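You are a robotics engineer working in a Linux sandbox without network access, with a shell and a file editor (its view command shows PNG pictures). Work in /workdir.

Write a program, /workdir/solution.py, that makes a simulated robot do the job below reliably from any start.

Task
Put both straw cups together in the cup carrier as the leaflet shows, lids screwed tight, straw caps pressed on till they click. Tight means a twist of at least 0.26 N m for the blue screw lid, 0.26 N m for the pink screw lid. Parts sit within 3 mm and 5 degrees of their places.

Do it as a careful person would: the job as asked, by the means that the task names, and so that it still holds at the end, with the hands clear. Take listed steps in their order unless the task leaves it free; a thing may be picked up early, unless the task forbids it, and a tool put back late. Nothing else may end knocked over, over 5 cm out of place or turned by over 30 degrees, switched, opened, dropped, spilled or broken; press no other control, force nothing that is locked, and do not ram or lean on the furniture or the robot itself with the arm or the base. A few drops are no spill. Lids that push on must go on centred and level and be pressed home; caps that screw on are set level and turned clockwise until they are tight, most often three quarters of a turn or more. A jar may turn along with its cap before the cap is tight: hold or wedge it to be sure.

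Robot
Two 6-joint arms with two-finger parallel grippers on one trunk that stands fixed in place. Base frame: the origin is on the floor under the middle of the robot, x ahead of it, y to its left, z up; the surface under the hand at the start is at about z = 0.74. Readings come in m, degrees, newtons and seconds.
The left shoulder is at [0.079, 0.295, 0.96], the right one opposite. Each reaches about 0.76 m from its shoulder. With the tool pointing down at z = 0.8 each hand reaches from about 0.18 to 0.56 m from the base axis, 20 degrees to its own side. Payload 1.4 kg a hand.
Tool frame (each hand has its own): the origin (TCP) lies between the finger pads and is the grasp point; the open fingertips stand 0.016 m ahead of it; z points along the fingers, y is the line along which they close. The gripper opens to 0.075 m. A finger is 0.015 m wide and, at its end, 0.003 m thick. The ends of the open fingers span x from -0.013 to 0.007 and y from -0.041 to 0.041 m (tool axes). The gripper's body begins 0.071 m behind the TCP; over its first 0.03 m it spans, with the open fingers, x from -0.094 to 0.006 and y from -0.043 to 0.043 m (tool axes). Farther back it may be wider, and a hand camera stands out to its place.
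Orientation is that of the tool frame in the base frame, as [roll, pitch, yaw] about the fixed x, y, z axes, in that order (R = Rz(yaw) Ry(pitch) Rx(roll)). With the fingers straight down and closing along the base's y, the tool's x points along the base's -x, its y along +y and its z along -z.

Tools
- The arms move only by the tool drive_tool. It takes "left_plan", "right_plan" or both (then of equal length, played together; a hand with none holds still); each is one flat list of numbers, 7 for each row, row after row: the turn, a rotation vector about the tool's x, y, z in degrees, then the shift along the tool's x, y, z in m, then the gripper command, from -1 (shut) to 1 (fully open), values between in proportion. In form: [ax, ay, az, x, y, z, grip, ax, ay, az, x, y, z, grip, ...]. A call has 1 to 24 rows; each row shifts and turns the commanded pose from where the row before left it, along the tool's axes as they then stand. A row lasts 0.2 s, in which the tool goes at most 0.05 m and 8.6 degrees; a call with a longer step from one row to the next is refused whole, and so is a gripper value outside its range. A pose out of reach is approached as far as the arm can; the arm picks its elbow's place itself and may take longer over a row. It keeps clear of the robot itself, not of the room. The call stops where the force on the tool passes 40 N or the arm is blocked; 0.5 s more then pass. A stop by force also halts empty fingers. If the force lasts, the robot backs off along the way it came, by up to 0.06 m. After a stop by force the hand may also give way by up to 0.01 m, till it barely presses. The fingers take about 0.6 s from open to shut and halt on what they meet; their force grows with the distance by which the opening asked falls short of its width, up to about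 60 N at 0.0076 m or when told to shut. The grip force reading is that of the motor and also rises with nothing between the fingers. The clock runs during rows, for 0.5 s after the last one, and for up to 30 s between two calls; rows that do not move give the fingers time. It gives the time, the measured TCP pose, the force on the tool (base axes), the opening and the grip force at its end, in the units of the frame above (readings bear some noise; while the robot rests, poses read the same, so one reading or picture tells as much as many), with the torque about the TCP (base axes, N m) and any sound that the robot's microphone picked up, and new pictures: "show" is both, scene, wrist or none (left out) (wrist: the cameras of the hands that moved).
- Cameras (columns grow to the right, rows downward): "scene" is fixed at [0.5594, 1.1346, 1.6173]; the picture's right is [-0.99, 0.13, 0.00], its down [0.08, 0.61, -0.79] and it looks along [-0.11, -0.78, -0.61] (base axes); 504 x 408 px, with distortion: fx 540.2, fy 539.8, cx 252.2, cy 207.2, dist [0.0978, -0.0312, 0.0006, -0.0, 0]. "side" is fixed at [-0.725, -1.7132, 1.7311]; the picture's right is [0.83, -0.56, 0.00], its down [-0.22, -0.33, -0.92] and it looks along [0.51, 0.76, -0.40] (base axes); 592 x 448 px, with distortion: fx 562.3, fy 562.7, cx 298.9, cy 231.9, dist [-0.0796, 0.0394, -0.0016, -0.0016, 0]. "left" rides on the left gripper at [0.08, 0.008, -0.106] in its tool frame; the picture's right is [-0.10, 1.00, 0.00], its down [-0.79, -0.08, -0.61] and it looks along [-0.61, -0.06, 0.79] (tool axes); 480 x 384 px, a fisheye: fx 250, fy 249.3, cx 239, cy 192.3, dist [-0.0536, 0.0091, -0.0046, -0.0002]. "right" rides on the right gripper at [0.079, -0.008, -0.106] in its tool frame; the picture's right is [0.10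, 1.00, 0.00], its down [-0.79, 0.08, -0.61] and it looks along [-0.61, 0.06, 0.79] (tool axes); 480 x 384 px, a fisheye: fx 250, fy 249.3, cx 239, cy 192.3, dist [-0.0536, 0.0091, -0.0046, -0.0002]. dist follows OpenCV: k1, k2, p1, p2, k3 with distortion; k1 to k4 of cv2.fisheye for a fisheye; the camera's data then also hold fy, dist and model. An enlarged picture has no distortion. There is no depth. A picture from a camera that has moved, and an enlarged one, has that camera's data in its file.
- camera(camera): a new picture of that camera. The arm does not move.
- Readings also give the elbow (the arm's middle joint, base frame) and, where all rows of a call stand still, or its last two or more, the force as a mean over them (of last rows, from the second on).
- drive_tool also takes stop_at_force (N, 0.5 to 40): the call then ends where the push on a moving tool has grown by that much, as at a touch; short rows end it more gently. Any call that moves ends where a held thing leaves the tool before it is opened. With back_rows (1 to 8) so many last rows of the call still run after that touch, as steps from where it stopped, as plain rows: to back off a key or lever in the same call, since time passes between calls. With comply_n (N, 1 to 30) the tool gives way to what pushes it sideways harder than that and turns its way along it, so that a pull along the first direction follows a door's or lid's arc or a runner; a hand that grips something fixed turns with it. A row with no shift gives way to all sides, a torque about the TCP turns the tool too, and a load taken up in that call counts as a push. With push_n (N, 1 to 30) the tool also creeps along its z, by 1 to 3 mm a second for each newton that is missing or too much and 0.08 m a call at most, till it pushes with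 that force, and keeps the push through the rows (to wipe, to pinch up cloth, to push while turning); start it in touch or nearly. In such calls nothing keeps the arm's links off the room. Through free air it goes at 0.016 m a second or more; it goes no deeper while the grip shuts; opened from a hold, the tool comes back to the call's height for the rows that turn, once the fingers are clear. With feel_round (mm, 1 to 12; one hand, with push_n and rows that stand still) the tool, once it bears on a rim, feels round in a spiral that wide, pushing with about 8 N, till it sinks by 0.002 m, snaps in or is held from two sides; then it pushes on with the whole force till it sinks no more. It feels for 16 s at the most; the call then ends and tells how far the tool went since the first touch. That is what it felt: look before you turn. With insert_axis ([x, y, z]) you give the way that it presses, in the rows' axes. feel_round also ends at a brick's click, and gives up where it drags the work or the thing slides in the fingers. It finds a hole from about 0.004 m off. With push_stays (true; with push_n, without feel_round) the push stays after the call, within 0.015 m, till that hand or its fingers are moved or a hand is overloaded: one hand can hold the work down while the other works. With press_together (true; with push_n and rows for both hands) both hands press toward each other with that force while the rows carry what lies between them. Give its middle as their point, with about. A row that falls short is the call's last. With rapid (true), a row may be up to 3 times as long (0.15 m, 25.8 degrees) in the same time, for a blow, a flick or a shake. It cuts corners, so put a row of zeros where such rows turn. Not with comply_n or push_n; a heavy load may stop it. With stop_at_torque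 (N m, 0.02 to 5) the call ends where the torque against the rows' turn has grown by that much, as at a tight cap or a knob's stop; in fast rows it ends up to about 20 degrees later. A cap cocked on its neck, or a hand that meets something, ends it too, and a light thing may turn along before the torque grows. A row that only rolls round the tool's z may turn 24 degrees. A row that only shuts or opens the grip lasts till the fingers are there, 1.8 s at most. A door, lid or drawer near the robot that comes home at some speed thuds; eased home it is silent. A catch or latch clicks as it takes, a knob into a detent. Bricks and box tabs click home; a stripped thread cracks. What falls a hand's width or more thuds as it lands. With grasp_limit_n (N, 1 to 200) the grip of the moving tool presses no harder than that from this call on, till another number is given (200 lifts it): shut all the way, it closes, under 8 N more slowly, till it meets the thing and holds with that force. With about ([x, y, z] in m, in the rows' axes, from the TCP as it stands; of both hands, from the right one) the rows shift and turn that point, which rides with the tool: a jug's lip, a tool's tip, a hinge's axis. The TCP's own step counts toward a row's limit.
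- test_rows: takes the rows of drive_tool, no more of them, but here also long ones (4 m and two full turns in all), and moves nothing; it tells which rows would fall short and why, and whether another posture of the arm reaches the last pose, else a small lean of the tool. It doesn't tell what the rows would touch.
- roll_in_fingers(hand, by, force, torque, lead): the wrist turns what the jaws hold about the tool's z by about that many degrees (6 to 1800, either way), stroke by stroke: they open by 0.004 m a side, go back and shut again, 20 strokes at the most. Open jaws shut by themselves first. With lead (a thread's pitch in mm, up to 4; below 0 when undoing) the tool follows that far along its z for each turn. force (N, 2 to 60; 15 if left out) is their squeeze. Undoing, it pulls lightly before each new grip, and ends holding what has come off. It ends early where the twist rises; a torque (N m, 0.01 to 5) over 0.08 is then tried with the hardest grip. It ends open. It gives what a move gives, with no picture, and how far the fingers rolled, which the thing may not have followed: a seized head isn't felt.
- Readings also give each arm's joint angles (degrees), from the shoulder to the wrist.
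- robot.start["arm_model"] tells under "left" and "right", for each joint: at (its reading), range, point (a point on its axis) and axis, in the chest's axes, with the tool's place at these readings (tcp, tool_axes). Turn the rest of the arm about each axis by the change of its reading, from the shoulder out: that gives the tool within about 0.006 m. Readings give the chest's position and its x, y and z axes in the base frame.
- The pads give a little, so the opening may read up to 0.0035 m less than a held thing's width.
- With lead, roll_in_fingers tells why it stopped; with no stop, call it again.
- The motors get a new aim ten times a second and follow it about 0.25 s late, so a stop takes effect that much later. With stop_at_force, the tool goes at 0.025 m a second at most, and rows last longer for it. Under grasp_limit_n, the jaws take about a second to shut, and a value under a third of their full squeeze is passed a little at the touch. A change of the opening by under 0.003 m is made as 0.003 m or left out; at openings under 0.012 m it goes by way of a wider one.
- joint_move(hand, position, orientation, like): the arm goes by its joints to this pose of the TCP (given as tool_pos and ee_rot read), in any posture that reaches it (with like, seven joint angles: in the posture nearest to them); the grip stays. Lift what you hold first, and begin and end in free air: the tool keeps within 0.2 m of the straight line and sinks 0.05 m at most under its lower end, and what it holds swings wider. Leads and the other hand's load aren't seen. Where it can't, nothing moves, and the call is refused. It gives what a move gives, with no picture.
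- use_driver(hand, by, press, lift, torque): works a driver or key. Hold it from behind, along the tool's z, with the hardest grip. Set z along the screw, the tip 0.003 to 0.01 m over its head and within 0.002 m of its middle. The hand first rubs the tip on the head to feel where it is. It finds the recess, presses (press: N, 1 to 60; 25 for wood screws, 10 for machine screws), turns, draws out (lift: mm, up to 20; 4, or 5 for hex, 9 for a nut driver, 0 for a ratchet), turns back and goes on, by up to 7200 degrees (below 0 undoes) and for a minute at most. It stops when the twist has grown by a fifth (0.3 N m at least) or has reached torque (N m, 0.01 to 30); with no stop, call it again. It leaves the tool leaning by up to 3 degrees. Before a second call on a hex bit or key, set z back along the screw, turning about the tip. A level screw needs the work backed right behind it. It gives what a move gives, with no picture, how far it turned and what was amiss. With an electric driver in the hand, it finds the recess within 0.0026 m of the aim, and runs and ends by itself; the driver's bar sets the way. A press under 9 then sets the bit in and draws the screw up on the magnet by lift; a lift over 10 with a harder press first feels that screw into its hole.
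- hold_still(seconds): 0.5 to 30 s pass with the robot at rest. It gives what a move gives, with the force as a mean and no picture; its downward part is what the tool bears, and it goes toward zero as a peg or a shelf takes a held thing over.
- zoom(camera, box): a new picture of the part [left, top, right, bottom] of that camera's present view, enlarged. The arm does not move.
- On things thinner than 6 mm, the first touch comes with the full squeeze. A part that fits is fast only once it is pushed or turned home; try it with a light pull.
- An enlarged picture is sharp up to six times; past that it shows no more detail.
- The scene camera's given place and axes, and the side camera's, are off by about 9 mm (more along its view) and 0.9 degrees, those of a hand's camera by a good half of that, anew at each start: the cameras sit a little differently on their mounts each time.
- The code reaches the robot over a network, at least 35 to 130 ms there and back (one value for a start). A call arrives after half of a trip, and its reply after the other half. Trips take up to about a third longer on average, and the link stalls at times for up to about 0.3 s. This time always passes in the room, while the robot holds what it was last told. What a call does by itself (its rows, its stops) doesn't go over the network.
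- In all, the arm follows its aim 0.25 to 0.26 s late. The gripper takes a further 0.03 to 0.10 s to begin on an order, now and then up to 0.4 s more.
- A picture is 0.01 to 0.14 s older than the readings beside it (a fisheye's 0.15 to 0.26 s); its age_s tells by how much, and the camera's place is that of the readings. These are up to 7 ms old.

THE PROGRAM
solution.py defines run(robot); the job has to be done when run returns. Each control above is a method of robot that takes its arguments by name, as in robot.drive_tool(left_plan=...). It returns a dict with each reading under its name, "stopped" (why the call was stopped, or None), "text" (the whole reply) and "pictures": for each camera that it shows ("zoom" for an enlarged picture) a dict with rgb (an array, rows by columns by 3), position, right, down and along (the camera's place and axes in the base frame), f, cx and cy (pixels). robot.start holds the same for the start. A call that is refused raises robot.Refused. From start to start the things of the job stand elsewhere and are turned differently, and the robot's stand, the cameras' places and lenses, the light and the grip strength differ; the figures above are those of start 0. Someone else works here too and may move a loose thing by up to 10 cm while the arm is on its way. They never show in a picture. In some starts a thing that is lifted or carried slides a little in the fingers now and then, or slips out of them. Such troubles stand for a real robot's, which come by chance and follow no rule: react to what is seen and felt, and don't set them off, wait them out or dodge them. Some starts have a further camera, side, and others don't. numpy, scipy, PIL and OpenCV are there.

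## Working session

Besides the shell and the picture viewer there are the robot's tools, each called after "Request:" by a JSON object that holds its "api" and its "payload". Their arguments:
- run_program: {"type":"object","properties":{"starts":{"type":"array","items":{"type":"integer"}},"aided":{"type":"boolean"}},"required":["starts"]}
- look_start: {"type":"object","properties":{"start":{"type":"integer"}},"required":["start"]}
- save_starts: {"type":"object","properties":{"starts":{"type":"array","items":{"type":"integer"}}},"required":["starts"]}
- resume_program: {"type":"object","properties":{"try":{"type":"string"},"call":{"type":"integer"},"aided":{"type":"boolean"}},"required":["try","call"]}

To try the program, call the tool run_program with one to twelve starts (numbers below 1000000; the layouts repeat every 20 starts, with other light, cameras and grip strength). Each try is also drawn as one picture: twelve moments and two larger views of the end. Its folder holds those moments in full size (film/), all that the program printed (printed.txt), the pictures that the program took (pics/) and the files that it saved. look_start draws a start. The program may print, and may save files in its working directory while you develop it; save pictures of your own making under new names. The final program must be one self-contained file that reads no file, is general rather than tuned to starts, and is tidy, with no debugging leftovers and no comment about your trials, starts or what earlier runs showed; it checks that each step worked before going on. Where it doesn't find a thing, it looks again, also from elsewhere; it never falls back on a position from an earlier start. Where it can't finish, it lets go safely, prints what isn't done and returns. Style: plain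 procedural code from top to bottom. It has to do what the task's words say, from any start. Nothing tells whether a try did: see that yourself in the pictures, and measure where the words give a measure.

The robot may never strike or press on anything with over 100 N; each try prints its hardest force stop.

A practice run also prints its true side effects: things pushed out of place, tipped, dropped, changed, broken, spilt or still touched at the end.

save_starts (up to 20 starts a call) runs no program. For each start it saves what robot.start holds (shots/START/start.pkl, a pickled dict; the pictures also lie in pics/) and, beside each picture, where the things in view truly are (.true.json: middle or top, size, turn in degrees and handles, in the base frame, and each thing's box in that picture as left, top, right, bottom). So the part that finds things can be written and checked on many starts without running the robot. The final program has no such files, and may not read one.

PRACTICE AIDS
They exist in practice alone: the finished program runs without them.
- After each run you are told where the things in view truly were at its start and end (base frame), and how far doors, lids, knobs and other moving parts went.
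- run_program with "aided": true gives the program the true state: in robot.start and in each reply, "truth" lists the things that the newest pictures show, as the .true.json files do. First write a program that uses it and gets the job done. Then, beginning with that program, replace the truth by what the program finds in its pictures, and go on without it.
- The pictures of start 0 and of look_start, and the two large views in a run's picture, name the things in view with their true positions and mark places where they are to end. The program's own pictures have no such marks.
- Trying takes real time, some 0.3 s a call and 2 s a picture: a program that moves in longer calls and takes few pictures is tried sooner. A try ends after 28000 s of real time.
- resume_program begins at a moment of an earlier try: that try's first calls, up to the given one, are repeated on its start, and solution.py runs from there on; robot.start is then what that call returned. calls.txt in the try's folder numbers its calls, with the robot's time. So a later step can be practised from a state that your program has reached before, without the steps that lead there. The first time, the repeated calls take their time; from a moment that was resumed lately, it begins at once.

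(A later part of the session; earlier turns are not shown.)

```bash
cd /workdir; cat src/c_motion.py
```

```text
# ---------------------------------------------------------------- room for the arms

# The robot's own plate, and what lies beyond the work table: lowest and highest corners.
KEEP_OUT = np.array([[(-0.2, -0.5, 0.8), (0.175, 0.5, 0.895)], [(0.79, -1, 0.7), (1.2, 1, 0.9)],
                     [(0, 0.67, 0.7), (1.2, 1, 0.85)], [(0, -1, 0.7), (1.2, -0.67, 0.85)]])
BODY = np.array([(x, y, -86, 18) for x in (-77, -44, -11) for y in (-36, -12, 12, 36)]
                + [(-44, 0, z, 33) for z in (-115, -145)]
                + [(15, 0, -114, 14), (45, 0, -114, 12), (87, 0, -116, 23)]) / 1000
FINGER = np.array([(x, thick / 2, z, thick / 2)
                   for z, thick in ((14, 3), (7, 4), (0, 5), (-8, 7), (-16, 9), (-26, 15), (-38, 22), (-54, 28))
                   for x in np.linspace(7 - thick / 2, 0.87 * z - 18 + thick / 2, 4)]) / 1000


def placed(spheres, pose):
    return np.c_[spheres[:, :3] @ pose[1].T + pose[0], spheres[:, 3]]


def arm_spheres(hand, q, gap):
    """Spheres (x, y, z, radius) that fill the arm, and those that fill its fingers."""
    points, axes, tool = chain(hand, q)
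    links = np.vstack([np.linspace(points[2], points[3], 6), points[4], points[4] + 0.05 * axes[4]])
    finger = FINGER + [0, gap / 2, 0, 0]
    return (np.vstack([np.c_[links, np.full(len(links), 0.036)], placed(BODY, tool)]),
            placed(np.vstack([finger, finger * [1, -1, 1, 1]]), tool))


def load_spheres(hand):
    """Points all over what a hand holds, in its tool frame."""
    spheres, part = [], things.get(held_by(hand))
    if part is None:
        return np.zeros((0, 4))
    for radius, low, high in solids(part["kind"]):
        for z in np.linspace(low, high, 2 + int((high - low) / 0.015)):
            turns = np.linspace(0, 2 * np.pi, 12 if radius > 0.01 else 3, endpoint=False)
            spheres += [(radius * np.cos(turn), radius * np.sin(turn), z, 0) for turn in turns]
    return placed(np.array(spheres), part["in_hand"])


def boxes_of(named, boxes=()):
    """Things as rounded boxes: names, middles, axes, half sizes and radii."""
    boxes = list(boxes)
    for name, thing in named.items():
        p, R = thing["pose"]
        for solid in solids(thing["kind"]):
            radius, low, high = (solid[0], solid[1] * UP, solid[2] * UP) if len(solid) == 3 else (0, *solid)
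            boxes.append((name, p + R @ (low + high) / 2, R, (high - low) / 2, radius))
    return dict(zip(("names", "middle", "axes", "half", "radius"), map(np.array, zip(*boxes))))


def obstacles(hand, leave_out=(), parked=True):
    """All that a hand may hit: the surroundings, the things and the other arm, parked or as it is."""
    fixed = [("", (low + high) / 2, np.eye(3), (high - low) / 2, 0) for low, high in KEEP_OUT]
    world = boxes_of({name: thing for name, thing in things.items() if name not in leave_out and not carried(name)}, fixed)
    other = other_hand(hand)
    shapes = arm_spheres(other, PARKED[other] if parked else joints_for(other, true_pose(other)), WIDE_OPEN)
    world["arm"] = [spheres + [0, 0, 0, berth["arms"]] for spheres in shapes]
    return world


def distances(spheres, world):
    """The distance of the spheres from each of the boxes."""
    beyond = np.maximum(abs((spheres[:, :3] - world["middle"][:, None]) @ world["axes"]) - world["half"][:, None], 0)
    across = np.maximum(np.hypot(beyond[..., 0], beyond[..., 1]) - world["radius"][:, None], 0)
    return (np.hypot(across, beyond[..., 2]) - spheres[:, 3]).min(1)


def spacing(spheres, others):
    """The distance of each of the spheres from the nearest of some others."""
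    return (cdist(spheres[:, :3], others[:, :3]) - others[:, 3]).min(1) - spheres[:, 3]


def clearance(hand, q, gap, world, touching=None, load=None):
    """How far the arm and its load keep from everything; the fingers may be at the things in touching."""
    body, fingers = arm_spheres(hand, q, gap)
    if load is not None:
        fingers = np.vstack([fingers, placed(load, tool_at(hand, q))])
    gaps = [distances(body, world).min(), (body[:, 2] - body[:, 3]).min() - TABLE]
    if touching is None:
        gaps += [distances(fingers, world).min(), (fingers[:, 2] - fingers[:, 3]).min() - TABLE]
    else:
        gaps.append(distances(fingers, world)[~np.isin(world["names"], touching)].min())
    own, other = np.vstack([body, fingers[::3]]), np.vstack([world["arm"][0], world["arm"][1][::3]])
    return min(*gaps, spacing(own, other).min())


def raised(hand, q, lift, back=0):
    """The joints for the tool so much higher and drawn back, tipped outward as far as the reach needs."""
    p, R = tool_at(hand, q)
    for stretch, tip in product((overreach(hand, q) + 2, 90), range(0, 60, 3)):
        higher = joints_for(hand, (p + lift * UP - back * R[:, 2], rot(-np.radians(tip) * about("z", q[0])[:, 1]) @ R))
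        if joint_room(higher) > min(3, joint_room(q) - 0.1) and overreach(hand, higher) < stretch:
            return higher
    return q


def dense(corners, degrees=2.5):
    path = [corners[0]]
    for a, b in zip(corners, corners[1:]):
        path += list(np.linspace(a, b, 2 + int(abs(b - a).max() / degrees))[1:])


def route(hand, goal):
    """A path of joint angles to a pose, over whatever stands between."""
    start, end, gap = joints_for(hand, true_pose(hand)), joints_for(hand, goal), arms[hand]["gap"]
    world, load = obstacles(hand, parked=False), load_spheres(hand)
    ends = [(tool_at(hand, q)[0], clearance(hand, q, gap, world, load=load) - 0.003) for q in (start, end)]
    detours = [(lift, 0) for lift in (0, 0.04, 0.08, 0.13, 0.19)] + [(0, 0.09), (0.05, 0.09)]
    rises, falls = ({detour: raised(hand, q, *detour) for detour in detours} for q in (start, end))
    best, best_margin = None, -0.015
    for first, second in sorted(product(detours, detours), key=np.sum):
        path, margin = dense([start, rises[first], falls[second], end]), 1
        for q in path:
            wanted = min(0.03, *(room + 0.25 * np.linalg.norm((tool_at(hand, q)[0] - p)[:2]) for p, room in ends))
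            margin = min(margin, clearance(hand, q, gap, world, load=load) - wanted)
            if margin <= best_margin:
                break
        else:
            best, best_margin = path, margin
            if margin >= 0:
                break
    if best is None:
        raise Trouble(f"no free way for the {hand} hand")
    return best


# ---------------------------------------------------------------- moving
# Each joint is a spring with friction. Its command is set ahead of the wanted angle by the lag
# that friction causes, and by the deflection that gives a wanted force.

STIFFNESS = np.radians([80, 80, 80, 10, 10, 10])
FRICTION = np.array([0.3, 0.89, 0.51, 0.45, 0.44, 0.43])
FRICTION_ONSET = np.array([0.15, 0.05, 0.07, 0.11, 0.11, 0.08])
SAG = np.array([0, -0.24, 0, -0.07, 0, 0])
WIDE_OPEN = 0.075
PARKED = {hand: np.array([40.0 * SIDE[hand], -5, 100, 70, 0, 0]) for hand in HANDS}


def other_hand(hand):
    return HANDS[1 - HANDS.index(hand)]


def held_by(hand):
    return next((name for name, thing in things.items() if thing["held"] == hand), None)


def joints_read(reply, hand):
    turn = Rotation.from_euler("xyz", reply[hand + "_ee_rot"], degrees=True)
    return joints_for(hand, (np.array(reply[hand + "_tool_pos"]), turn.as_matrix()))


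def note(reply):
    heard.append(reply.get("heard") or "")
    for hand, arm in arms.items():
        q = joints_read(reply, hand)
        arm.update(q=q, travel=arm["travel"] + abs(q - arm["q"]), gap=reply[hand + "_finger_gap"], squeeze=reply[hand + "_finger_force"],
                   force=np.array(reply[hand + "_ft_force"]), torque=np.array(reply[hand + "_torque"]))


def waypoints(hand, path):
    """The commanded poses from now on through a list of joint angles, no more than a row apart.

    A nearly straight elbow is moved slowly, and gets time to settle.
    """
    poses = [tool_at(hand, arms[hand]["aim"])]
    elbows = np.clip([aim[2] for aim in (arms[hand]["aim"], *path)], 24, SAFE_ELBOW)
    delays = abs(np.diff(800 / (elbows - STRAIGHT_ELBOW)))
    for aim, delay in zip(path, delays):
        start, step = poses[-1], twist_between(poses[-1], tool_at(hand, aim))
        parts = 1 + int(max(np.degrees(np.linalg.norm(step[:3])) / 8.5, np.linalg.norm(step[3:]) / 0.049, delay))
        poses += [twisted(start, step * (i + 1) / parts) for i in range(parts)]
    return poses + poses[-1:] * min(6, int(delays.sum() / 2))


def rows_through(poses, grip):
    steps = [compose(inverse(a), b) for a, b in zip(poses, poses[1:])]
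    return [float(value) for p, R in steps for value in (*np.degrees(rotvec(R)), *p, grip)]


def send(robot, aims, still=1, **options):
    """Command each hand through its list of joint angles."""
    poses = {hand: waypoints(hand, path) for hand, path in aims.items()}
    count = max(map(len, poses.values())) + still
    for series in poses.values():
        series += series[-1:] * (count - len(series))
    for first in range(0, count - 1, 24):
        reply = robot.drive_tool(**{hand + "_plan": rows_through(series[first:first + 25], arms[hand]["grip"])
                                    for hand, series in poses.items()}, **options)
        note(reply)
        short = re.search(r"out of reach.*?row (\d+).*", reply["text"])
        if reply["stopped"] or short:
            for hand, series in poses.items():
                arm = arms[hand]
                pressing = not reply["stopped"] and arm["force"][2] > 7
                arm["aim"] = joints_for(hand, series[first + int(short[1]) - 1]) if pressing else arm["q"] + SAG
                arm["lag"] = np.zeros(6)
            berth["arms"] += 0.005 * ("other arm" in reply["text"])
            raise Trouble(reply["stopped"] or short[0])
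    for hand, path in aims.items():
        arms[hand]["aim"] = [arms[hand]["aim"], *path][-1]


def paced(hand, path, speed):
    """Points on a path of joint angles, one for each row, with a gentle start and end."""
    poses = [tool_at(hand, q) for q in path]
    steps = np.array([twist_between(a, b) for a, b in zip(poses, poses[1:])])
    rows = np.maximum(np.degrees(np.linalg.norm(steps[:, :3], axis=1)) / 7.5, np.linalg.norm(steps[:, 3:], axis=1) / speed / 0.2)
    along = np.r_[0, np.cumsum(rows + 1e-9)]
    count = int(along[-1] + 2.3) if along[-1] > 0.5 else 1
    pace = np.cumsum(np.minimum(1, 0.4 * np.minimum(np.arange(1, count + 1), np.arange(count, 0, -1))))
    return np.array([np.interp(pace / pace[-1] * along[-1], along, column) for column in np.transpose(path)]).T


def deflection(hand, q, force, twist=0):
    """How far the command must lie ahead for the fingers to push down with a force and to twist clockwise."""
    push = -force * UP
    return jacobian(hand, q).T @ np.r_[np.cross(PINCH * tool_at(hand, q)[1][:, 2], push) - twist * UP, push] / STIFFNESS


def follow(robot, paths, speed=0.22, still=1, force=0):
    """Move along paths of joint angles, which are meant as those of an arm without errors."""
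    aims = {}
    for hand, path in paths.items():
        arm, aims[hand] = arms[hand], []
        before = arm["q"]
        for point in paced(hand, path, speed):
            q = true_joints(hand, tool_at(hand, point))
            arm["lag"] = arm["lag"] + (np.sign(q - before) * FRICTION - arm["lag"]) * (1 - np.exp(-abs(q - before) / FRICTION_ONSET))
            aims[hand].append(np.clip(q + arm["lag"] + SAG + deflection(hand, q, force), JOINT_LOW, JOINT_HIGH))
            before = q
    send(robot, aims, still)


def settle_lag(hand, start):
    """After a free move, bring the believed command into line with where the arm has got to."""
    arm = arms[hand]
    trust = np.exp(-abs(arm["q"] - start) / 1.5)
    seen = np.clip(arm["aim"] - arm["q"] - SAG, -1.2 * FRICTION, 1.2 * FRICTION)
    arm["lag"] = trust * seen + (1 - trust) * arm["lag"]
    arm["aim"] = arm["q"] + arm["lag"] + SAG


def line(hand, goal):
    start = true_pose(hand)
    twist = twist_between(start, goal)
    count = 2 + int(np.linalg.norm(twist[3:]) / 0.01 + np.linalg.norm(twist[:3]) / 0.05)
    path = [joints_for(hand, twisted(start, share * twist)) for share in np.linspace(0, 1, count)]
    if min(map(joint_room, path[1:])) < -1:
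        raise Trouble(f"out of the {hand} hand's reach")
    return path


def move_freely(robot, paths, speed=0.22, still=1):
    starts = {hand: arms[hand]["q"] for hand in paths}
    follow(robot, paths, speed, still)
    for hand, start in starts.items():
        settle_lag(hand, start)


def move(robot, hand, goal, speed=0.1, still=1):
    """Move straight to a pose through free air."""
    move_freely(robot, {hand: line(hand, goal)}, speed, still)


def rise(robot, hand, lift):
    """Take the tool up, tipping it if the reach needs that."""
    q = joints_for(hand, true_pose(hand))
    path = [raised(hand, q, share * lift) for share in np.linspace(0, 1, 2 + int(lift / 0.01))]
    move_freely(robot, {hand: path}, 0.08)


def turn_joints(robot, hand, turns):
    """Turn some joints by a little, and leave the others stuck where they are."""
    arm = arms[hand]
    lag = np.where(turns == 0, arm["lag"], np.sign(turns) * FRICTION)
    rows = 1 + int(abs(turns).max() / 0.6)
    send(robot, {hand: np.linspace(arm["aim"], arm["aim"] + turns + 0.8 * (lag - arm["lag"]), rows + 1)[1:]})
    arm["lag"] = lag


def travel(robot, hand, goal):
    """Go to a pose over the things on the table; a hand that is watching makes room first."""
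    arms[hand]["watching"] = False
    if arms[other_hand(hand)]["watching"]:
        park(robot, other_hand(hand))
    move_freely(robot, {hand: route(hand, goal)}, still=2)


def park(robot, hand):
    parked = tool_at(hand, PARKED[hand])
    if np.linalg.norm(true_pose(hand)[0] - parked[0]) > 0.04:
        travel(robot, hand, parked)


def set_gap(robot, hand, gap, rows=3):
    arms[hand]["grip"] = float(np.clip(2 * gap / WIDE_OPEN - 1, -1, 1))
    send(robot, {hand: []}, rows)


def shut(robot, hand, force):
    arms[hand]["grip"] = -1.0
    send(robot, {hand: []}, 5, grasp_limit_n=force)


def press(robot, hand, force, pose=None, rows=4, still=2):
    """Change the push on something that holds the tool at a pose."""
    arm = arms[hand]
    q = arm["q"] if pose is None else true_joints(hand, pose)
    arm["lag"] = np.zeros(6)
    send(robot, {hand: np.linspace(arm["aim"], q + SAG + deflection(hand, q, force), rows + 1)[1:]}, still)


def unload(robot, hand, pose=None):
    press(robot, hand, 0, pose, 3, 1)
    arms[hand]["lag"] = np.clip(arms[hand]["aim"] - arms[hand]["q"] - SAG, -FRICTION, FRICTION)
```

```bash
cd /workdir; cat src/b_vision.py
```

```text
# ---------------------------------------------------------------- shapes (mm)
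# Round parts: the outer profile as (radius, height), from the bottom up, and the radius of the dark
# bore in the top (of a cap, in the bottom).

PROFILE = {
    "bumper": [(28.3, 0), (29.55, 1.9), (29.55, 32)],
    "cup": [(24, 0), (26, 2), (26, 82), (23.9, 82), (23.9, 94)],
    "basket": [(16.5, 0), (19, 2.5), (19, 69.6), (23.5, 69.6), (23.5, 79)],
    "lid": [(29, 0), (29, 22.4), (27.3, 24.8), (9.6, 24.8), (9, 30)],
    "straw": [(3.95, 0), (3.95, 111.5), (6.75, 111.5), (6.75, 114.5), (3.95, 114.5), (3.95, 129), (3.3, 130)],
    "cap": [(9, 0), (9, 19), (5.1, 24)],
}
BORE = {"bumper": 26.6, "cup": 20.45, "basket": 17, "lid": 6.2, "straw": 2.65, "cap": 4.2}
# Where a cup's stripes and a basket's rows of slots begin and end, and where the basket's wall is whole.
STRIPES = (47.9, 52.4, 56.9, 61.4, 65.9, 70.4)
SLOTS = (7.7, 22.7, 27.7, 42.7, 47.7, 62.7)
UNSLOTTED = (3.7, 5.4, 24.5, 25.9, 44.5, 45.9, 64.8, 66.3, 67.8)
CARRIER = (100, 49, 16.6)
POCKET = (52, 3, 30.5)
LABEL = (24, -44.7, -31.4)
STAND = (60, 30, 40)
LEAFLET = (210, 300, 30)
LEAFLET_DISC = (64, 137.5, 52, 21)
EXTENT = {"bumper": 0.034, "cup": 0.054, "basket": 0.046, "lid": 0.033, "straw": 0.066, "cap": 0.016,
          "carrier": 0.113, "stand": 0.075, "leaflet": 0.37}
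SLENDER = ("straw", "cap")
CHANNEL = {"blue": 0, "pink": 1, "white": 2, "wood": 3}

# A finger, as (x, y beyond half the opening, z) in the tool frame.
FINGER_EDGE = [(7.3, 7.3, -14.4), (7.6, 1.85, 13.6), (5.8, 0.2, 15.4), (-5.5, 0.0, 14.6), (-33.1, 0.9, -17.3)]
FINGER_BASE = [(4, 4, -56), (7, 25, -45), (7, 31, -66), (6, 7, -70), (-60, 5, -62), (-60, 31, -66)]
CAMERA_AT = np.array([0.0795, 0.0078, -0.1055])
FAINT_GRAIN = 0.0004
SLOT_GRAIN = 0.0009
SWELL = 0.00015

edge_cache = {}


def ring(radius, height, middle=(0, 0)):
    """Points on a level circle, and the radial directions there."""
    turn = np.linspace(0, 2 * np.pi, int(max(28, 2.2 * radius)), endpoint=False)
    radial = np.c_[np.cos(turn), np.sin(turn), 0 * turn]
    return radius * radial + [*middle, height], radial


def samples(points, along, inward, channel, face, other=None, grain=1, dashed=False):
    """Edge samples. With two faces they count where the outline runs, else where the face shows.

    Fine edges have a grain (m): they count only in a close fit, and where a pixel is smaller than that.
    Dashed ones count in any fit, but only where they are found.
    """
    columns = [points, along, inward, face, face if other is None else other]
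    flags = [channel, other is not None, grain, dashed]
    return np.hstack([np.broadcast_to(c, points.shape) for c in columns] + [np.tile(flags, (len(points), 1))])


def rectangle(x0, x1, y0, y1, height, channel, spacing, sign=1):
    corners = np.array([(x0, y0, height), (x1, y0, height), (x1, y1, height), (x0, y1, height)], float)
    sides = []
    for a, b in zip(corners, np.roll(corners, -1, 0)):
        count = int(max(3, np.linalg.norm(b - a) / spacing))
        points = a + np.outer((np.arange(count) + 0.5) / count, b - a)
        sides.append(samples(points, unit(b - a), sign * np.cross(UP, unit(b - a)), channel, UP))
    return sides


def fixed_edges(kind, colour):
    """The edges of a thing that stay in place whichever way it is seen."""
    channel, light, edges = CHANNEL[colour], CHANNEL["white"], []
    if kind == "carrier":
        x, y, top = CARRIER
        edges += rectangle(-x, x, -y, y, top, light, 5)
        for name, middle in zip(COLOURS, (-POCKET[0], POCKET[0])):
            points, radial = ring(POCKET[2], top, (middle, POCKET[1]))
            edges.append(samples(points, np.cross(UP, radial), radial, light, UP, grain=0.002))
            edges += rectangle(middle - LABEL[0], middle + LABEL[0], *LABEL[1:], top, CHANNEL[name], 3)
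    elif kind == "stand":
        x, y, top = STAND
        for height, face in ((top, UP), (0, -UP)):
            for side in rectangle(-x, x, -y, y, height, channel, 4):
                edges.append(samples(side[:, :3], side[:, 3:6], side[:, 6:9] - face, channel, face, -side[:, 6:9]))
        for corner in np.array([(x, y, 0), (-x, y, 0), (x, -y, 0), (-x, -y, 0)]):
            points = corner + np.outer(np.linspace(3, top - 3, 8), UP)
            edges.append(samples(points, UP, -np.sign(corner), channel, *np.diag(np.sign(corner))[:2]))
    elif kind == "leaflet":
        for name, middle in zip(COLOURS, LEAFLET_DISC):
            points, radial = ring(LEAFLET_DISC[3], 0, (middle, LEAFLET_DISC[2]))
            edges.append(samples(points, np.cross(UP, radial), -radial, CHANNEL[name], UP))
            edges += rectangle(middle - 17, middle + 17, 18.5, 27.5, 0, CHANNEL[name], 4)
        edges += rectangle(30, 171.5, 15.5, 84.5, 0, light, 5, sign=-1)
    else:
        corners = np.array([(0, 0)] + PROFILE[kind] + [(0, PROFILE[kind][-1][1])], float)
        runs = unit(np.diff(corners, axis=0))
        for (radius, height), before, after in zip(corners[1:-1], runs[:-1], runs[1:]):
            if before[0] * after[1] - before[1] * after[0] > 0:
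                points, radial = ring(radius, height)
                a, b = (run[1] * radial - run[0] * UP for run in (before, after))
                edges.append(samples(points, np.cross(UP, radial), -a - b, channel, a, b))
        points, radial = ring(BORE[kind], corners[-1, 1] * (kind != "cap"))
        edges.append(samples(points, np.cross(UP, radial), radial, light, -UP if kind == "cap" else UP,
                             grain=FAINT_GRAIN if kind in SLENDER else 1))
        for i, height in enumerate(STRIPES if kind == "cup" else ()):
            points, radial = ring(PROFILE["cup"][1][0], height)
            edges.append(samples(points, np.cross(UP, radial), UP if i % 2 else -UP, channel, radial, grain=0.0005))
        for i, height in enumerate(SLOTS if kind == "basket" else ()):
            points, radial = ring(PROFILE["basket"][1][0], height)
            edges.append(samples(points, np.cross(UP, radial), UP if i % 2 else -UP, channel, radial,
                                 grain=SLOT_GRAIN, dashed=True))
    return np.vstack(edges)


def close_basket(thing, eye):
    """Whether a thing is a basket so near that its slots stand out more than its outline."""
    return thing["kind"] == "basket" and np.linalg.norm(thing["pose"][0] - eye) < 0.25


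def edges_of(thing, eye):
    """A thing's edges as seen from a point: places, directions, inward vectors, channels and the samples' flags."""
    kind, (p, R) = thing["kind"], thing["pose"]
    key = kind, thing["colour"]
    if key not in edge_cache:
        edge_cache[key] = fixed_edges(*key)
    edges, slotted, eye = edge_cache[key], close_basket(thing, eye), 1000 * R.T @ (eye - p)
    view = unit(eye - edges[:, :3])
    a, b = (view * edges[:, 9:12]).sum(1), (view * edges[:, 12:15]).sum(1)
    edges = [edges[np.where(edges[:, 16] > 0, a * b < 0, a > 0.2)]]
    profile = PROFILE.get(kind, [])
    for (radius, low), (radius_above, high) in zip(profile, profile[1:]):
        if radius == radius_above and np.hypot(*eye[:2]) > 1.3 * radius:
            count = int(max(3, min(high - low, 60) / 2.5))
            heights = low + (high - low) * (np.arange(count) + 0.5) / count
            if slotted and low < SLOTS[0]:
                heights = np.array(UNSLOTTED)
            for sign in (-1, 1):
                turn = np.arctan2(eye[1], eye[0]) + sign * np.arccos(radius / np.hypot(*eye[:2]))
                radial = np.array([np.cos(turn), np.sin(turn), 0])
                edges.append(samples(radius * radial + np.outer(heights, UP), UP, -radial,
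                                     CHANNEL[thing["colour"]], radial, radial))
    edges = np.vstack(edges)
    return (p + edges[:, :3] @ (thing.get("squeeze", np.eye(3)) @ R).T / 1000, edges[:, 3:6] @ R.T,
            edges[:, 6:9] @ R.T, edges[:, 15].astype(int), edges[:, 16] > 0, edges[:, 17], edges[:, 18] > 0)


def solids(kind):
    """A thing as cylinders (radius, low, high) or as one box (low corner, high corner)."""
    if kind in PROFILE:
        profile = PROFILE[kind]
        return [((r0 + r1) / 2000, z0 / 1000, z1 / 1000)
                for (r0, z0), (r1, z1) in zip(profile, profile[1:]) if z1 > z0]
    if kind == "leaflet":
        return [(np.array([-LEAFLET[0], 0, -6]) / 1000, np.array([LEAFLET[0], LEAFLET[1], 0]) / 1000)]
    size = np.array(CARRIER if kind == "carrier" else STAND) / 1000
    return [(size * [-1, -1, 0], size)]


def middle(thing):
    kind = thing["kind"]
    return point_on(thing["pose"], PROFILE[kind][-1][1] / 2000 if kind in PROFILE else 0.008)


def hidden(points, eye, among):
    """Which points have one of these things between them and the eye."""
    covered, sights, skin = np.zeros(len(points), bool), unit(points - eye), 0.0005
    for thing in among:
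        toward = middle(thing) - eye
        near = np.flatnonzero(sights @ toward > np.sqrt(max(0, toward @ toward - EXTENT[thing["kind"]] ** 2)))
        if not len(near):
            continue
        p, R = thing["pose"]
        R = np.linalg.solve(thing["squeeze"], R) if "squeeze" in thing else R
        start, ray = (points[near] - p) @ R, (eye - points[near]) @ R + 1e-9
        for solid in solids(thing["kind"]):
            if len(solid) == 2:
                a, b = (solid[0] + skin - start) / ray, (solid[1] - skin - start) / ray
                enter, leave = np.minimum(a, b).max(1), np.maximum(a, b).min(1)
            else:
                radius, low, high = solid
                a, b = (low + skin / 2 - start[:, 2]) / ray[:, 2], (high - skin / 2 - start[:, 2]) / ray[:, 2]
                run = (ray[:, :2] ** 2).sum(1)
                closest = -(start[:, :2] * ray[:, :2]).sum(1) / run
                half = np.sqrt(np.maximum(closest ** 2 - ((start[:, :2] ** 2).sum(1) - (radius - skin) ** 2) / run, 0))
                enter = np.maximum(np.minimum(a, b), closest - half)
                leave = np.minimum(np.maximum(a, b), closest + half)
            covered[near] |= np.minimum(leave, 1) > np.maximum(enter, 0) + 1e-6
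    return covered


def behind_spheres(points, eye, spheres):
    sights, toward = points - eye, spheres[:, :3] - eye
    nearest = np.clip(unit(sights) @ toward.T, 0, np.linalg.norm(sights, axis=1)[:, None])
    return ((toward ** 2).sum(1) - 2 * nearest * (unit(sights) @ toward.T) + nearest ** 2 < spheres[:, 3] ** 2).any(1)


# ---------------------------------------------------------------- pictures

def nominal_mount(hand):
    s = SIDE[hand]
    return CAMERA_AT * [1, s, 1], about("z", 90 + 5.6 * s) @ about("x", -37.74)


def project(picture, points):
    """Pixels of points given in the camera's frame."""
    x, y, z = points.T
    if picture.get("model") == "fisheye":
        off = np.hypot(x, y) + 1e-12
        turn = np.minimum(np.arctan2(off, z), 1.6)
        scale = turn * np.polyval([*picture["dist"][::-1], 1], turn ** 2) / off
    else:
        scale = 1 / np.maximum(z, 1e-3)
    return np.c_[picture["f"] * x * scale + picture["cx"], picture.get("fy", picture["f"]) * y * scale + picture["cy"]]


def pixels(picture, camera, points):
    return project(picture, (np.atleast_2d(points) - camera[0]) @ camera[1])


def on_level(picture, camera, at, height):
    """Where the rays through pixels of a fisheye picture meet a level plane."""
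    x, y = (at[:, 0] - picture["cx"]) / picture["f"], (at[:, 1] - picture["cy"]) / picture["fy"]
    turn = off = np.hypot(x, y) + 1e-9
    for _ in range(5):
        turn = off / np.polyval([*picture["dist"][::-1], 1], turn ** 2)
    rays = np.c_[np.sin(turn) * x / off, np.sin(turn) * y / off, np.cos(turn)] @ camera[1].T
    return camera[0] + rays * (height - camera[0][2]) / np.minimum(rays[:, 2:], -1e-3)


def finger_points(outline, gap, side):
    return (np.array(outline) + [0, 500 * gap, 0]) * [1, side, 1] / 1000


def free_pixels(picture, mount, gap):
    """Where a picture shows neither the hand's own gripper nor the lens's dark corners."""
    height, width = picture["rgb"].shape[:2]
    free = np.full((height, width), 255, np.uint8)
    if picture.get("model") == "fisheye":
        v, u = np.mgrid[:height, :width]
        free[np.hypot(u - picture["cx"], v - picture["cy"]) > 236] = 0
    body = np.array([(x, y, z) for x in (0.008, -0.09) for y in (-0.05, 0, 0.05) for z in (-0.068, -0.13)])
    parts = [body]
    for side in (-1, 1):
        edge, base = finger_points(FINGER_EDGE, gap, side), finger_points(FINGER_BASE, gap, side)
        parts += [edge, np.vstack([edge[[0, 3, 4]], base])]
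    for part in parts:
        part = (part[:, None] + np.linspace(0, 1, 5)[:, None, None, None] * (part - part[:, None])).reshape(-1, 3)
        hull = cv2.convexHull(np.clip(pixels(picture, mount, part), -8000, 8000).astype(np.int32))
        cv2.fillConvexPoly(free, hull, 0)
    margin = 2 * int(1.5 + picture["f"] / 200) + 1
    return cv2.erode(free, np.ones((margin, margin), np.uint8), borderValue=0) > 0


def glare(rgb):
    """How near pixels are to being burnt out, from 0 to 1."""
    return np.clip((rgb.mean(-1) - 205) / 40, 0, 1)


def prepare(picture, hand, gap):
    """A picture with even colours and a mask of the pixels that show the room."""
    arm = arms[hand]
    image = cv2.GaussianBlur(picture["rgb"].astype(np.float32), (0, 0), 0.7 if picture["f"] < 400 else 1.1)
    return dict(picture, image=image * (1 + (arm["balance"] - 1) * (1 - glare(image))[..., None]),
                free=free_pixels(picture, arm["mount"], gap))


def tones(rgb):
    """How blue, how pink, how bright and how wood-coloured pixels are; a part's edge steps by about 1."""
    r, g, b = np.moveaxis(rgb, -1, 0)
    total, washed = r + g + b + 30, 1 + 1.7 * glare(rgb)
    return np.stack([np.clip((b - r) / total / 0.25, 0, 1),
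                     np.clip((r - g + np.minimum(b - g, 0)) / total / 0.09 * washed, 0, np.clip(r / 25 - 1, 0, 1)),
                     np.log(r + g + 20) / 0.22,
                     np.clip(np.minimum(r - b, 2.2 * (g - b)) / total / 0.28, 0, 1.5)], -1)


def find_edges(picture, at, inward, channel, faint, reach):
    """Along each line across an expected edge, the offset of the best step of the right kind.

    At a faint edge, which may have its own colour behind it, any step in the shading will do.
    """
    offsets = np.arange(-np.ceil(reach) - 3, np.ceil(reach) + 3.1, 0.5)
    line = (at[:, None] + inward[:, None] * offsets[:, None]).astype(np.float32)
    rgb = cv2.remap(picture["image"], line[..., 0], line[..., 1], cv2.INTER_LINEAR, borderMode=cv2.BORDER_REPLICATE)
    free = cv2.remap(picture["free"].view(np.uint8), line[..., 0], line[..., 1], cv2.INTER_NEAREST)[:, 4:-4] > 0
    row = np.arange(len(at))
    tone = tones(rgb)[row, :, channel]
    change = rgb[:, 8:] - rgb[:, :-8]
    shading = np.linalg.norm(change, axis=2) / (np.linalg.norm(rgb[:, 4:-4], axis=2) + 40) / 0.07
    step = np.clip(tone[:, 8:] - tone[:, :-8], faint[:, None] * np.minimum(shading, 0.8), 1.5)
    slope = ((rgb[:, 5:-3] - rgb[:, 3:-5]) * unit(change)).sum(2)
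    offsets, peak = offsets[4:-4], np.zeros(step.shape, bool)
    peak[:, 1:-1] = (slope[:, 1:-1] >= slope[:, :-2]) & (slope[:, 1:-1] > np.maximum(slope[:, 2:], 1.5))
    score = peak * free * (step > 0.3) * step * np.exp(-0.5 * (offsets / reach) ** 2)
    best = np.clip(score.argmax(1), 1, len(offsets) - 2)
    before, top, after = (slope[row, best + k] for k in (-1, 0, 1))
    offset = offsets[best] + 0.25 * np.clip((before - after) / np.minimum(before - 2 * top + after, -1e-6), -1, 1)
    return offset, np.minimum(step[row, best], 1) * (score[row, best] > 0)


def measure(picture, camera, edges, reach):
    """Match edges in a picture: which are in view, their offsets and strengths, and d(offset)/d(point)."""
    points, along, inward, channel, faint = edges
    at = pixels(picture, camera, points)
    height, width = picture["free"].shape
    u, v = np.round(at).astype(int).T
    seen = picture["free"][np.clip(v, 0, height - 1), np.clip(u, 0, width - 1)]
    seen &= (points - camera[0]) @ camera[1][:, 2] > 0.02
    if not seen.any():
        return seen, np.zeros(0), np.zeros(0), np.zeros((0, 3))
    at = at[seen]
    slopes = np.stack([pixels(picture, camera, points[seen] + d) - at for d in 1e-5 * np.eye(3)], 2) / 1e-5
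    tangent = unit(np.einsum("nij,nj->ni", slopes, along[seen]))
    normal = np.c_[tangent[:, 1], -tangent[:, 0]]
    normal *= np.where(np.einsum("ni,nij,nj->n", normal, slopes, inward[seen]) < 0, -1, 1)[:, None]
    offset, strength = find_edges(picture, at, normal, channel[seen], faint[seen], reach)
    return seen, offset, strength, np.einsum("ni,nij->nj", normal, slopes)


def narrowing(widest):
    return [reach for reach in (22, 16, 12, 9, 7, 5, 4, 3, 2.5) if reach <= widest] + [2, 2]


def match(view, items, blockers, reach):
    """All matches of the items' edges in a view: points, owners, offsets, strengths and slopes."""
    camera = compose(view["tool"], view["mount"])
    parts = [edges_of(item, camera[0]) for item in items]
    owner = np.concatenate([np.full(len(part[0]), i) for i, part in enumerate(parts)])
    points, along, inward, channel, outline, grain, dashed = (np.concatenate(column) for column in zip(*parts))
    among, faint, found = [*items, *blockers], np.zeros(len(points), bool), []
    clear = ~hidden(points, camera[0], among) & ~behind_spheres(points, camera[0], view["other"])
    for colour in {item["colour"] for item in items}:
        own = np.flatnonzero(clear & outline & (channel == CHANNEL[colour]))
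        beyond = camera[0] + 3 * (points[own] - 0.0005 * unit(inward[own]) - camera[0])
        faint[own] = hidden(beyond, camera[0], [thing for thing in among if thing["colour"] == colour])
    if reach > 3:
        clear &= ((grain == 1) | dashed) & ~(faint & np.array([bool(item.get("tied")) for item in items])[owner])
    grain = np.where(faint, FAINT_GRAIN, grain) / np.linalg.norm(points - camera[0], axis=1)
    faint |= outline & np.array([close_basket(item, camera[0]) for item in items])[owner]
    for picture in view["pictures"]:
        zoom = max(1, picture["f"] / 250) ** (0.9 if reach > 3 else 0.6)
        use = np.flatnonzero(clear & (grain * picture["f"] > 1))
        seen, offset, strength, slope = measure(picture, camera, [a[use] for a in (points, along, inward, channel, faint)], reach * zoom)
        use, counts = use[seen], ~dashed[use[seen]] | (strength > 0.7)
        found.append([a[counts] for a in (points[use], owner[use], offset / zoom, strength, slope / zoom)])
    return [np.concatenate(column) for column in zip(*found)]


def pivot_of(item):
    return point_on(item["pose"], item.get("pivot", 0))


def leverage(points, slope, pivot):
    """How the offsets at some points change with a twist about a pivot."""
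    return np.c_[np.cross(points - pivot, slope), slope]


def prior_of(doubt, items):
    """The information on the tools' twists, the items' twists and how much thicker each item looks than it is."""
    blocks = [doubt] + [item["doubt"] for item in items] + [SWELL ** 2 * np.eye(len(items))]
    prior = block_diag(*[np.linalg.inv(block + 1e-12 * np.eye(len(block))) for block in blocks])
    own, index = np.eye(len(prior)), {item.get("name"): len(doubt) + 6 * i for i, item in enumerate(items)}
    for item, base in product(items, items):
        if item.get("tied") and item["on"] == base["name"]:
            a, b = index[item["name"]], index[base["name"]]
            own[a:a + 2, b:b + 2] = -np.eye(2)
            own[a + 3:a + 6, b:b + 6] = np.c_[skew(pivot_of(item) - pivot_of(base)), -np.eye(3)]
    return own.T @ prior @ own


def fit(views, doubt, items, widest, blockers=()):
    """Fit the views' tool poses and the items' poses to the pictures, in place.

    doubt is the covariance of the tools about their "expected" poses. Each item is a thing with a covariance of its
    own under "doubt"; a "held" one moves with the first tool, a "tied" one with what it is on. The items get "shown"
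    (edge samples in each view) and "fitting" (those of them that fit). Returns the covariance after the fit.
    """
    first, last = 6 * len(views), 6 * len(views) + 6 * len(items)
    prior = prior_of(doubt, items)
    riding = np.array([bool(item.get("held")) for item in items])
    total = np.r_[np.ravel([twist_between(view["expected"], view["tool"]) for view in views]), np.zeros(7 * len(items))]
    for reach in narrowing(widest):
        pivots, rows = np.array([pivot_of(item) for item in items]), []
        for v, view in enumerate(views):
            points, owner, offset, strength, slope = match(view, items, blockers, reach)
            J, each, scale = np.zeros((len(points), len(prior))), np.arange(len(points)), np.linalg.norm(slope, axis=1)
            J[:, :6] = leverage(points, slope, views[0]["tool"][0]) * riding[owner, None]
            J[:, 6 * v:6 * v + 6] -= leverage(points, slope, view["tool"][0])
            J[each[:, None], first + 6 * owner[:, None] + np.arange(6)] = leverage(points, slope, pivots[owner])
            J[each, last + owner] = -scale
            noise = (0.2 + 0.04 * reach) ** 2 + (0.0001 * scale) ** 2
            crowd = np.maximum(1, np.bincount(owner, minlength=len(items))[owner] / 30)
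            rows.append((J, offset, strength / noise / crowd, owner * len(views) + v))
        J, offset, weight, group = (np.concatenate(column) for column in zip(*rows))
        step = np.zeros(len(prior))
        for width in (1, 0.6, 0.4, 0.3, 0.3):
            robust = weight / (1 + ((offset - J @ step) / (width * reach)) ** 2) ** 2
            information = J.T @ (J * robust[:, None]) + prior
            step = np.linalg.solve(information, J.T @ (robust * offset) - prior @ total)
        total[:last] += step[:last]
        before = views[0]["tool"]
        for view, twist in zip(views, step[:first].reshape(-1, 6)):
            view["tool"] = twisted(view["tool"], twist)
        for item, pivot, twist, rides in zip(items, pivots, step[first:last].reshape(-1, 6), riding):
            turn = rot(twist[:3])
            item["pose"] = pivot + twist[3:] + turn @ (item["pose"][0] - pivot), turn @ item["pose"][1]
            if rides:
                item["pose"] = compose(views[0]["tool"], compose(inverse(before), item["pose"]))
    fitting = (weight > 0) & (abs(offset - J @ step) < 1)
    for key, which in (("shown", group), ("fitting", group[fitting])):
        for item, counts in zip(items, np.bincount(which, minlength=len(items) * len(views)).reshape(len(items), -1)):
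            item[key] = counts
    return np.linalg.inv(information)[:last, :last]


def support(item):
    return item["fitting"].sum() / max(1, item["shown"].sum())


def finger_edges(gap):
    rows = []
    for side in (-1, 1):
        corners = finger_points(FINGER_EDGE, gap, side)
        inside = corners[[0, 1, 3, 4]].mean(0)
        for a, b, count in zip(corners, corners[1:], (24, 6, 10, 24)):
            points = a + np.outer((np.arange(count) + 0.5) / count, b - a)
            rows.append(np.c_[points, np.tile(unit(b - a), (count, 1)), points - inside])
    rows = np.vstack(rows)
    return rows[:, :3], rows[:, 3:6], rows[:, 6:], np.full(len(rows), CHANNEL["white"]), np.zeros(len(rows), bool)


def calibrate_camera(hand, pictures, gap):
    """Find the camera's colour cast, and its true place on the hand from the open fingers."""
    mount = nominal_mount(hand)
    free = free_pixels(pictures[0], mount, gap)
    free[170:] = False
    grey = np.median(np.concatenate([picture["rgb"][free] for picture in pictures]), axis=0)
    arms[hand]["balance"] = (grey.mean() / grey).astype(np.float32)
    brightest = np.max([picture["rgb"] for picture in pictures], axis=0).astype(np.float32)
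    image = cv2.GaussianBlur(np.minimum(brightest, 0.8 * grey.mean()), (0, 0), 0.7)
    picture = dict(pictures[0], image=image, free=np.ones(free.shape, bool))
    edges, total = finger_edges(gap), np.zeros(6)
    prior = np.diag(np.r_[np.radians([0.35] * 3), [0.004] * 3] ** -2.0)
    for reach in narrowing(16):
        seen, offset, strength, slope = measure(picture, mount, edges, reach)
        J, step = -leverage(edges[0][seen], slope, mount[0]), np.zeros(6)
        for width in (1, 0.6, 0.4, 0.3):
            weight = strength / (1 + ((offset - J @ step) / (width * reach)) ** 2) / (0.25 * reach) ** 2
            step = np.linalg.solve(J.T @ (J * weight[:, None]) + prior, J.T @ (weight * offset) - prior @ total)
        mount, total = twisted(mount, step), total + step
    arms[hand]["mount"] = mount
    return np.mean((strength > 0) & (abs(offset) < 1))
```

```bash
cd /workdir; cat src/d_look.py
```

```text
# ---------------------------------------------------------------- keeping the map up to date
# Each thing has a pose with a covariance ("doubt") and may rest "on" another, be "held" by a
# hand or be "lost". A held part's pose in the hand is as uncertain as it is "loose". A part that
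# is "home" has only its play, in millimetres; a straw can also sway about the hole in its lid.
# One camera can't tell how far off a slender part is, so both hands look at those.

PLAY = {"bumper": 0.55, "cup": 0.25, "basket": 0.9, "lid": 0.2, "straw": 0.6, "cap": 0.3}
STRAW_PIVOT = 0.079


def doubt_of(turn, shift, axes=np.eye(3)):
    """A covariance from spreads in degrees about, and millimetres along, some axes."""
    spread = np.kron(np.eye(2), axes) * np.r_[np.radians(turn), np.array(shift) / 1000]
    return spread @ spread.T


def upright(thing):
    return thing["pose"][1][2, 2] > 0.7


def freedom(thing, shift, turn=0.3):
    """The covariance of a thing that may have slid by so many millimetres on what bears it."""
    kind = thing["kind"]
    lean = 0.8 if kind == "straw" and thing["on"] == "stand" else 0
    if kind in PROFILE and upright(thing):
        turn = 0
    return doubt_of([lean, lean, turn], [shift, shift, 0.1])


def stack_under(name):
    """The names of a thing and of all that bears it."""
    return [name] + stack_under(things[name]["on"]) if name else []


def lost(name):
    return any(things[other]["lost"] for other in stack_under(name))


def carried(name):
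    return any(things[other]["held"] for other in stack_under(name))


def known(hand=""):
    """The things whose place is known; of carried ones, only that in this hand."""
    return {name: thing for name, thing in things.items() if not lost(name) and (thing["held"] == hand or not carried(name))}


def put(name, pose):
    """Give a thing a new pose; what it bears goes along."""
    change = compose(pose, inverse(things[name]["pose"]))
    if things[name]["kind"] in PROFILE:
        change = pose[0] - things[name]["pose"][0], np.eye(3)
    for other, thing in things.items():
        if name in stack_under(other)[1:]:
            thing["pose"] = compose(change, thing["pose"])
    things[name]["pose"] = pose


def jostled(name, shift=1.5):
    """Allow for a push on all that stands together with a thing."""
    for other, thing in things.items():
        if stack_under(other)[-1] == stack_under(name)[-1]:
            sway = 1.5 * shift * (thing["kind"] == "straw" and thing["home"] and other in stack_under(name))
            thing["doubt"] = thing["doubt"] + freedom(thing, shift, shift) + doubt_of([sway, sway, 0], [0] * 3)


def told_mount(hand, picture):
    """Where on the hand a picture's own data put the camera; this holds steady while the arm rests."""
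    camera = picture["position"], np.transpose([picture[axis] for axis in ("right", "down", "along")])
    return compose(inverse(tool_at(hand, arms[hand]["q"])), camera)


def take_view(robot, hand, spots=()):
    """The hand camera's picture once the arm is at rest, with enlargements of spots given as (point, radius)."""
    arm = arms[hand]
    for _ in range(3):
        pictures = [robot.camera(camera=hand)["pictures"][hand]]
        drift = twist_between(arm["told"], told_mount(hand, pictures[0]))
        if np.linalg.norm(drift[:2]) < np.radians(0.35) and np.linalg.norm(drift[3:]) < 0.0017:
            break
        send(robot, {hand: []})
    camera = compose(true_pose(hand), arm["mount"])
    height, width = pictures[0]["rgb"].shape[:2]
    for point, radius in spots:
        u, v = pixels(pictures[0], camera, point)[0]
        half = np.clip(pictures[0]["f"] * radius / np.linalg.norm(point - camera[0]), 40, 110)
        box = [int(np.clip(value, 0, limit)) for value, limit in
               ((u - half, width), (v - half, height), (u + half, width), (v + half, height))]
        if min(box[2] - box[0], box[3] - box[1]) > 45:
            pictures.append(robot.zoom(camera=hand, box=box)["pictures"]["zoom"])
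    return view_of(hand, pictures)


def view_of(hand, pictures):
    arm, other = arms[hand], other_hand(hand)
    body, fingers = arm_spheres(other, joints_for(other, true_pose(other)), arms[other]["gap"])
    spheres = np.vstack([body + [0, 0, 0, 0.004], fingers + [0, 0, 0, 0.0015]])
    read = tool_at(hand, arm["q"])
    return dict(hand=hand, posture=posture(hand, arm["q"]), read=read, gap=arm["gap"], raw=pictures,
                other=spheres[np.linalg.norm(spheres[:, :3] - read[0], axis=1) < 0.3])


def made_ready(views):
    """Prepare the views' pictures and set their tool poses as expected. Returns those poses' covariance."""
    twists, doubt = errors_at([view["posture"] for view in views])
    for view, twist in zip(views, twists):
        if "pictures" not in view:
            view["pictures"] = [prepare(picture, view["hand"], view["gap"]) for picture in view["raw"]]
        view["mount"] = arms[view["hand"]]["mount"]
        view["tool"] = view["expected"] = twisted(view["read"], twist)
    return doubt + np.kron(np.eye(len(views)), doubt_of([0.25] * 3, [1.2] * 3))


def fixes_from(views, doubt, after):
    """What a fit, with these covariances before and after, tells of each arm's error."""
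    fixes = []
    for i, view in enumerate(views):
        own = np.s_[6 * i:6 * i + 6, 6 * i:6 * i + 6]
        information = np.linalg.inv(after[own]) - np.linalg.inv(doubt[own])
        surprise = np.linalg.solve(doubt[own], twist_between(view["expected"], view["tool"]))
        fixes.append(dict(view["posture"], information=information,
                          evidence=information @ twist_between(view["read"], view["tool"]) + surprise))
    return fixes


def trial_item(views, name, slide=0, turn=0):
    """A copy of a thing to be fitted; a held one may have slid or turned between the fingers."""
    item, view, both = dict(things[name], name=name), views[0], len(views) > 1
    kind = item["kind"]
    if item["home"] and not item["held"]:
        doubt = freedom(item, PLAY[kind]) + doubt_of([0] * 3, UP * (kind == "lid"))
        if kind == "straw":
            doubt[:2, :2] = item["doubt"][:2, :2] + np.radians(0.6 if both else 0.1) ** 2 * np.eye(2)
        return dict(item, tied=True, doubt=doubt, pivot=STRAW_PIVOT * (kind == "straw"))
    if not item["held"]:
        return dict(item, doubt=item["doubt"] + freedom(item, 0.3, 0.1))
    (p, R), turned, loose = item["in_hand"], about("y", turn), max(item["loose"], 0.5 * both)
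    item["pose"] = compose(view["tool"], (PINCH * UP + turned @ (p - slide * R[:, 2] - PINCH * UP), turned @ R))
    axis, jaws = item["pose"][1][:, 2], view["tool"][1][:, 1]
    blind = unit(pivot_of(item) - compose(view["tool"], view["mount"])[0]) * (kind in SLENDER and not both)
    across = block_diag(np.eye(3) - np.outer(axis, axis), np.eye(3) - np.outer(blind, blind))
    turns, shifts = ([0.15, 0.5 * both, 0.15], [0.6, 0.08, 0.6]) if kind == "cap" else ([0.4, 1.5, 0.4], [0.6, 0.3, 0.6])
    item["doubt"] = loose ** 2 * across @ doubt_of(turns, shifts, view["tool"][1]) @ across
    if kind == "bumper":
        item["squeeze"] = np.eye(3) - np.outer(jaws, jaws) * max(0, 1 - view["gap"] / WIDTH["bumper"])
    return item


def find_in_hand(view, name):
    """Try several ways in which a held part may have slipped, and keep the one that fits best."""
    doubt, best, others = made_ready([view]), None, list(known().values())
    slips = [(slide, 0) for slide in (0, 0.005, 0.011, -0.005)]
    slips += [(0, turn) for turn in (5, -5, 13, -13, 25, -25) if things[name]["kind"] != "cap"]
    for slide, turn in slips:
        item = trial_item([view], name, slide, turn)
        fit([dict(view)], doubt, [item], 7, others)
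        if best is None or merit(item) > merit(best) + 0.08:
            best = item
        if support(best) > 0.75:
            break
    trace("   in hand", name, round(support(best), 2), best["shown"], slide, turn)
    if support(best) > 0.3:
        things[name]["in_hand"] = compose(inverse(view["tool"]), best["pose"])


def find_nearby(view, name, others):
    """Seek a thing a little way from where it was. Returns whether it is there."""
    thing = things[name]
    item = dict(thing, doubt=thing["doubt"] + freedom(thing, 6, 3))
    fit([dict(view, expected=view["tool"])], doubt_of([0.1] * 3, [0.5] * 3), [item], 16, others)
    if support(item) < 0.5 or item["shown"][0] < 20 or np.linalg.norm(middle(item) - middle(thing)) > 0.02:
        return False
    put(name, item["pose"])
    jostled(name, 2)
    return True


def best_fit(views, names, blockers, widths):
    """Fit things to views, seeking ever more widely. Returns the best fit's views, items and covariances."""
    fits = []
    for widest in widths:
        doubt = made_ready(views)
        trials, items = [dict(view) for view in views], [trial_item(views, name) for name in names]
        after = fit(trials, doubt, items, widest, blockers)
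        fits.append((0.95 ** len(fits) * sum(item["fitting"].sum() for item in items), trials, items, doubt, after))
    return max(fits, key=lambda option: option[0])[1:]


def mostly_amiss(items):
    amiss = [support(item) < 0.3 for item in items if item["shown"].sum() >= 24 and not item["held"] and not item["on"]]
    return sum(amiss) >= max(2, len(amiss) / 2)


def take_in(views, final):
    """Correct the map and the arms' errors from views, and mark as lost what is clearly not where it was.

    What the first view's hand holds is fitted too. Returns the names of the things that are seen; or, unless the views
    are final, None if they don't agree with the map as a whole.
    """
    present, held = known(views[0]["hand"]), held_by(views[0]["hand"])
    blockers = [present.pop("leaflet")] if "leaflet" in present else []
    names = sorted(present, key=lambda name: len(stack_under(name)))
    for name in names:
        if things[name]["home"] and not things[name]["held"]:
            things[name]["pose"] = home_pose(name)
    if held and things[held]["loose"] > 1:
        find_in_hand(views[0], held)
    missing, seen, trusted = {}, [], True
    for _ in range(3):
        names = [name for name in names if not set(stack_under(name)) & set(missing)]
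        if not names:
            return seen
        views, items, doubt, after = best_fit(views, names, blockers, (7, 12, 16, 22) if final else (7, 12))
        trusted &= not mostly_amiss(items)
        if not trusted and not final:
            return None
        poor = [item for item in items if item["shown"].sum() >= 24 and support(item) < 0.3 and not item.get("tied")]
        for item in poor:
            others = blockers + [other for other in items if other is not item]
            if item["held"] or not find_nearby(views[item["shown"].argmax()], item["name"], others):
                missing[item["name"]] = item
        if not poor:
            break
    trace("   missing", {name: (item["shown"], round(support(item), 2)) for name, item in missing.items()}) if missing else 0
    if trusted:
        learn(fixes_from(views, doubt, after))
    for i, item in enumerate(items, len(views)):
        name, shown = item["name"], item["shown"].sum() >= 10 and support(item) >= 0.3
        seen += [name] * bool(shown)
        if shown and item["held"]:
            things[name].update(pose=item["pose"], in_hand=compose(inverse(views[0]["tool"]), item["pose"]), loose=0.05)
        elif shown or "carrier" in stack_under(name) and (item.get("tied") or not item["on"]):
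            put(name, item["pose"])
            things[name]["doubt"] = after[6 * i:6 * i + 6, 6 * i:6 * i + 6]
    for name, item in missing.items():
        if seen and item["shown"].sum() >= 40 and support(item) < 0.17 and not item["on"] and not item["held"]:
            things[name]["lost"] = True
    return seen


def observe(robot, hands, spots):
    """Take views into the map, anew after a pause if they don't agree with it. Returns them and the things seen."""
    for final in (False, False, True):
        views = [take_view(robot, hand, spots) for hand in hands]
        seen = take_in(views, final)
        if seen is not None:
            return views, seen
        send(robot, {hand: [] for hand in hands}, 5)


def look(robot, hand, *spots):
    """Look with a hand, and with the other if that is watching. Returns the names of the things seen."""
    return observe(robot, [hand] + [other_hand(hand)] * arms[other_hand(hand)]["watching"], spots)[1]
```

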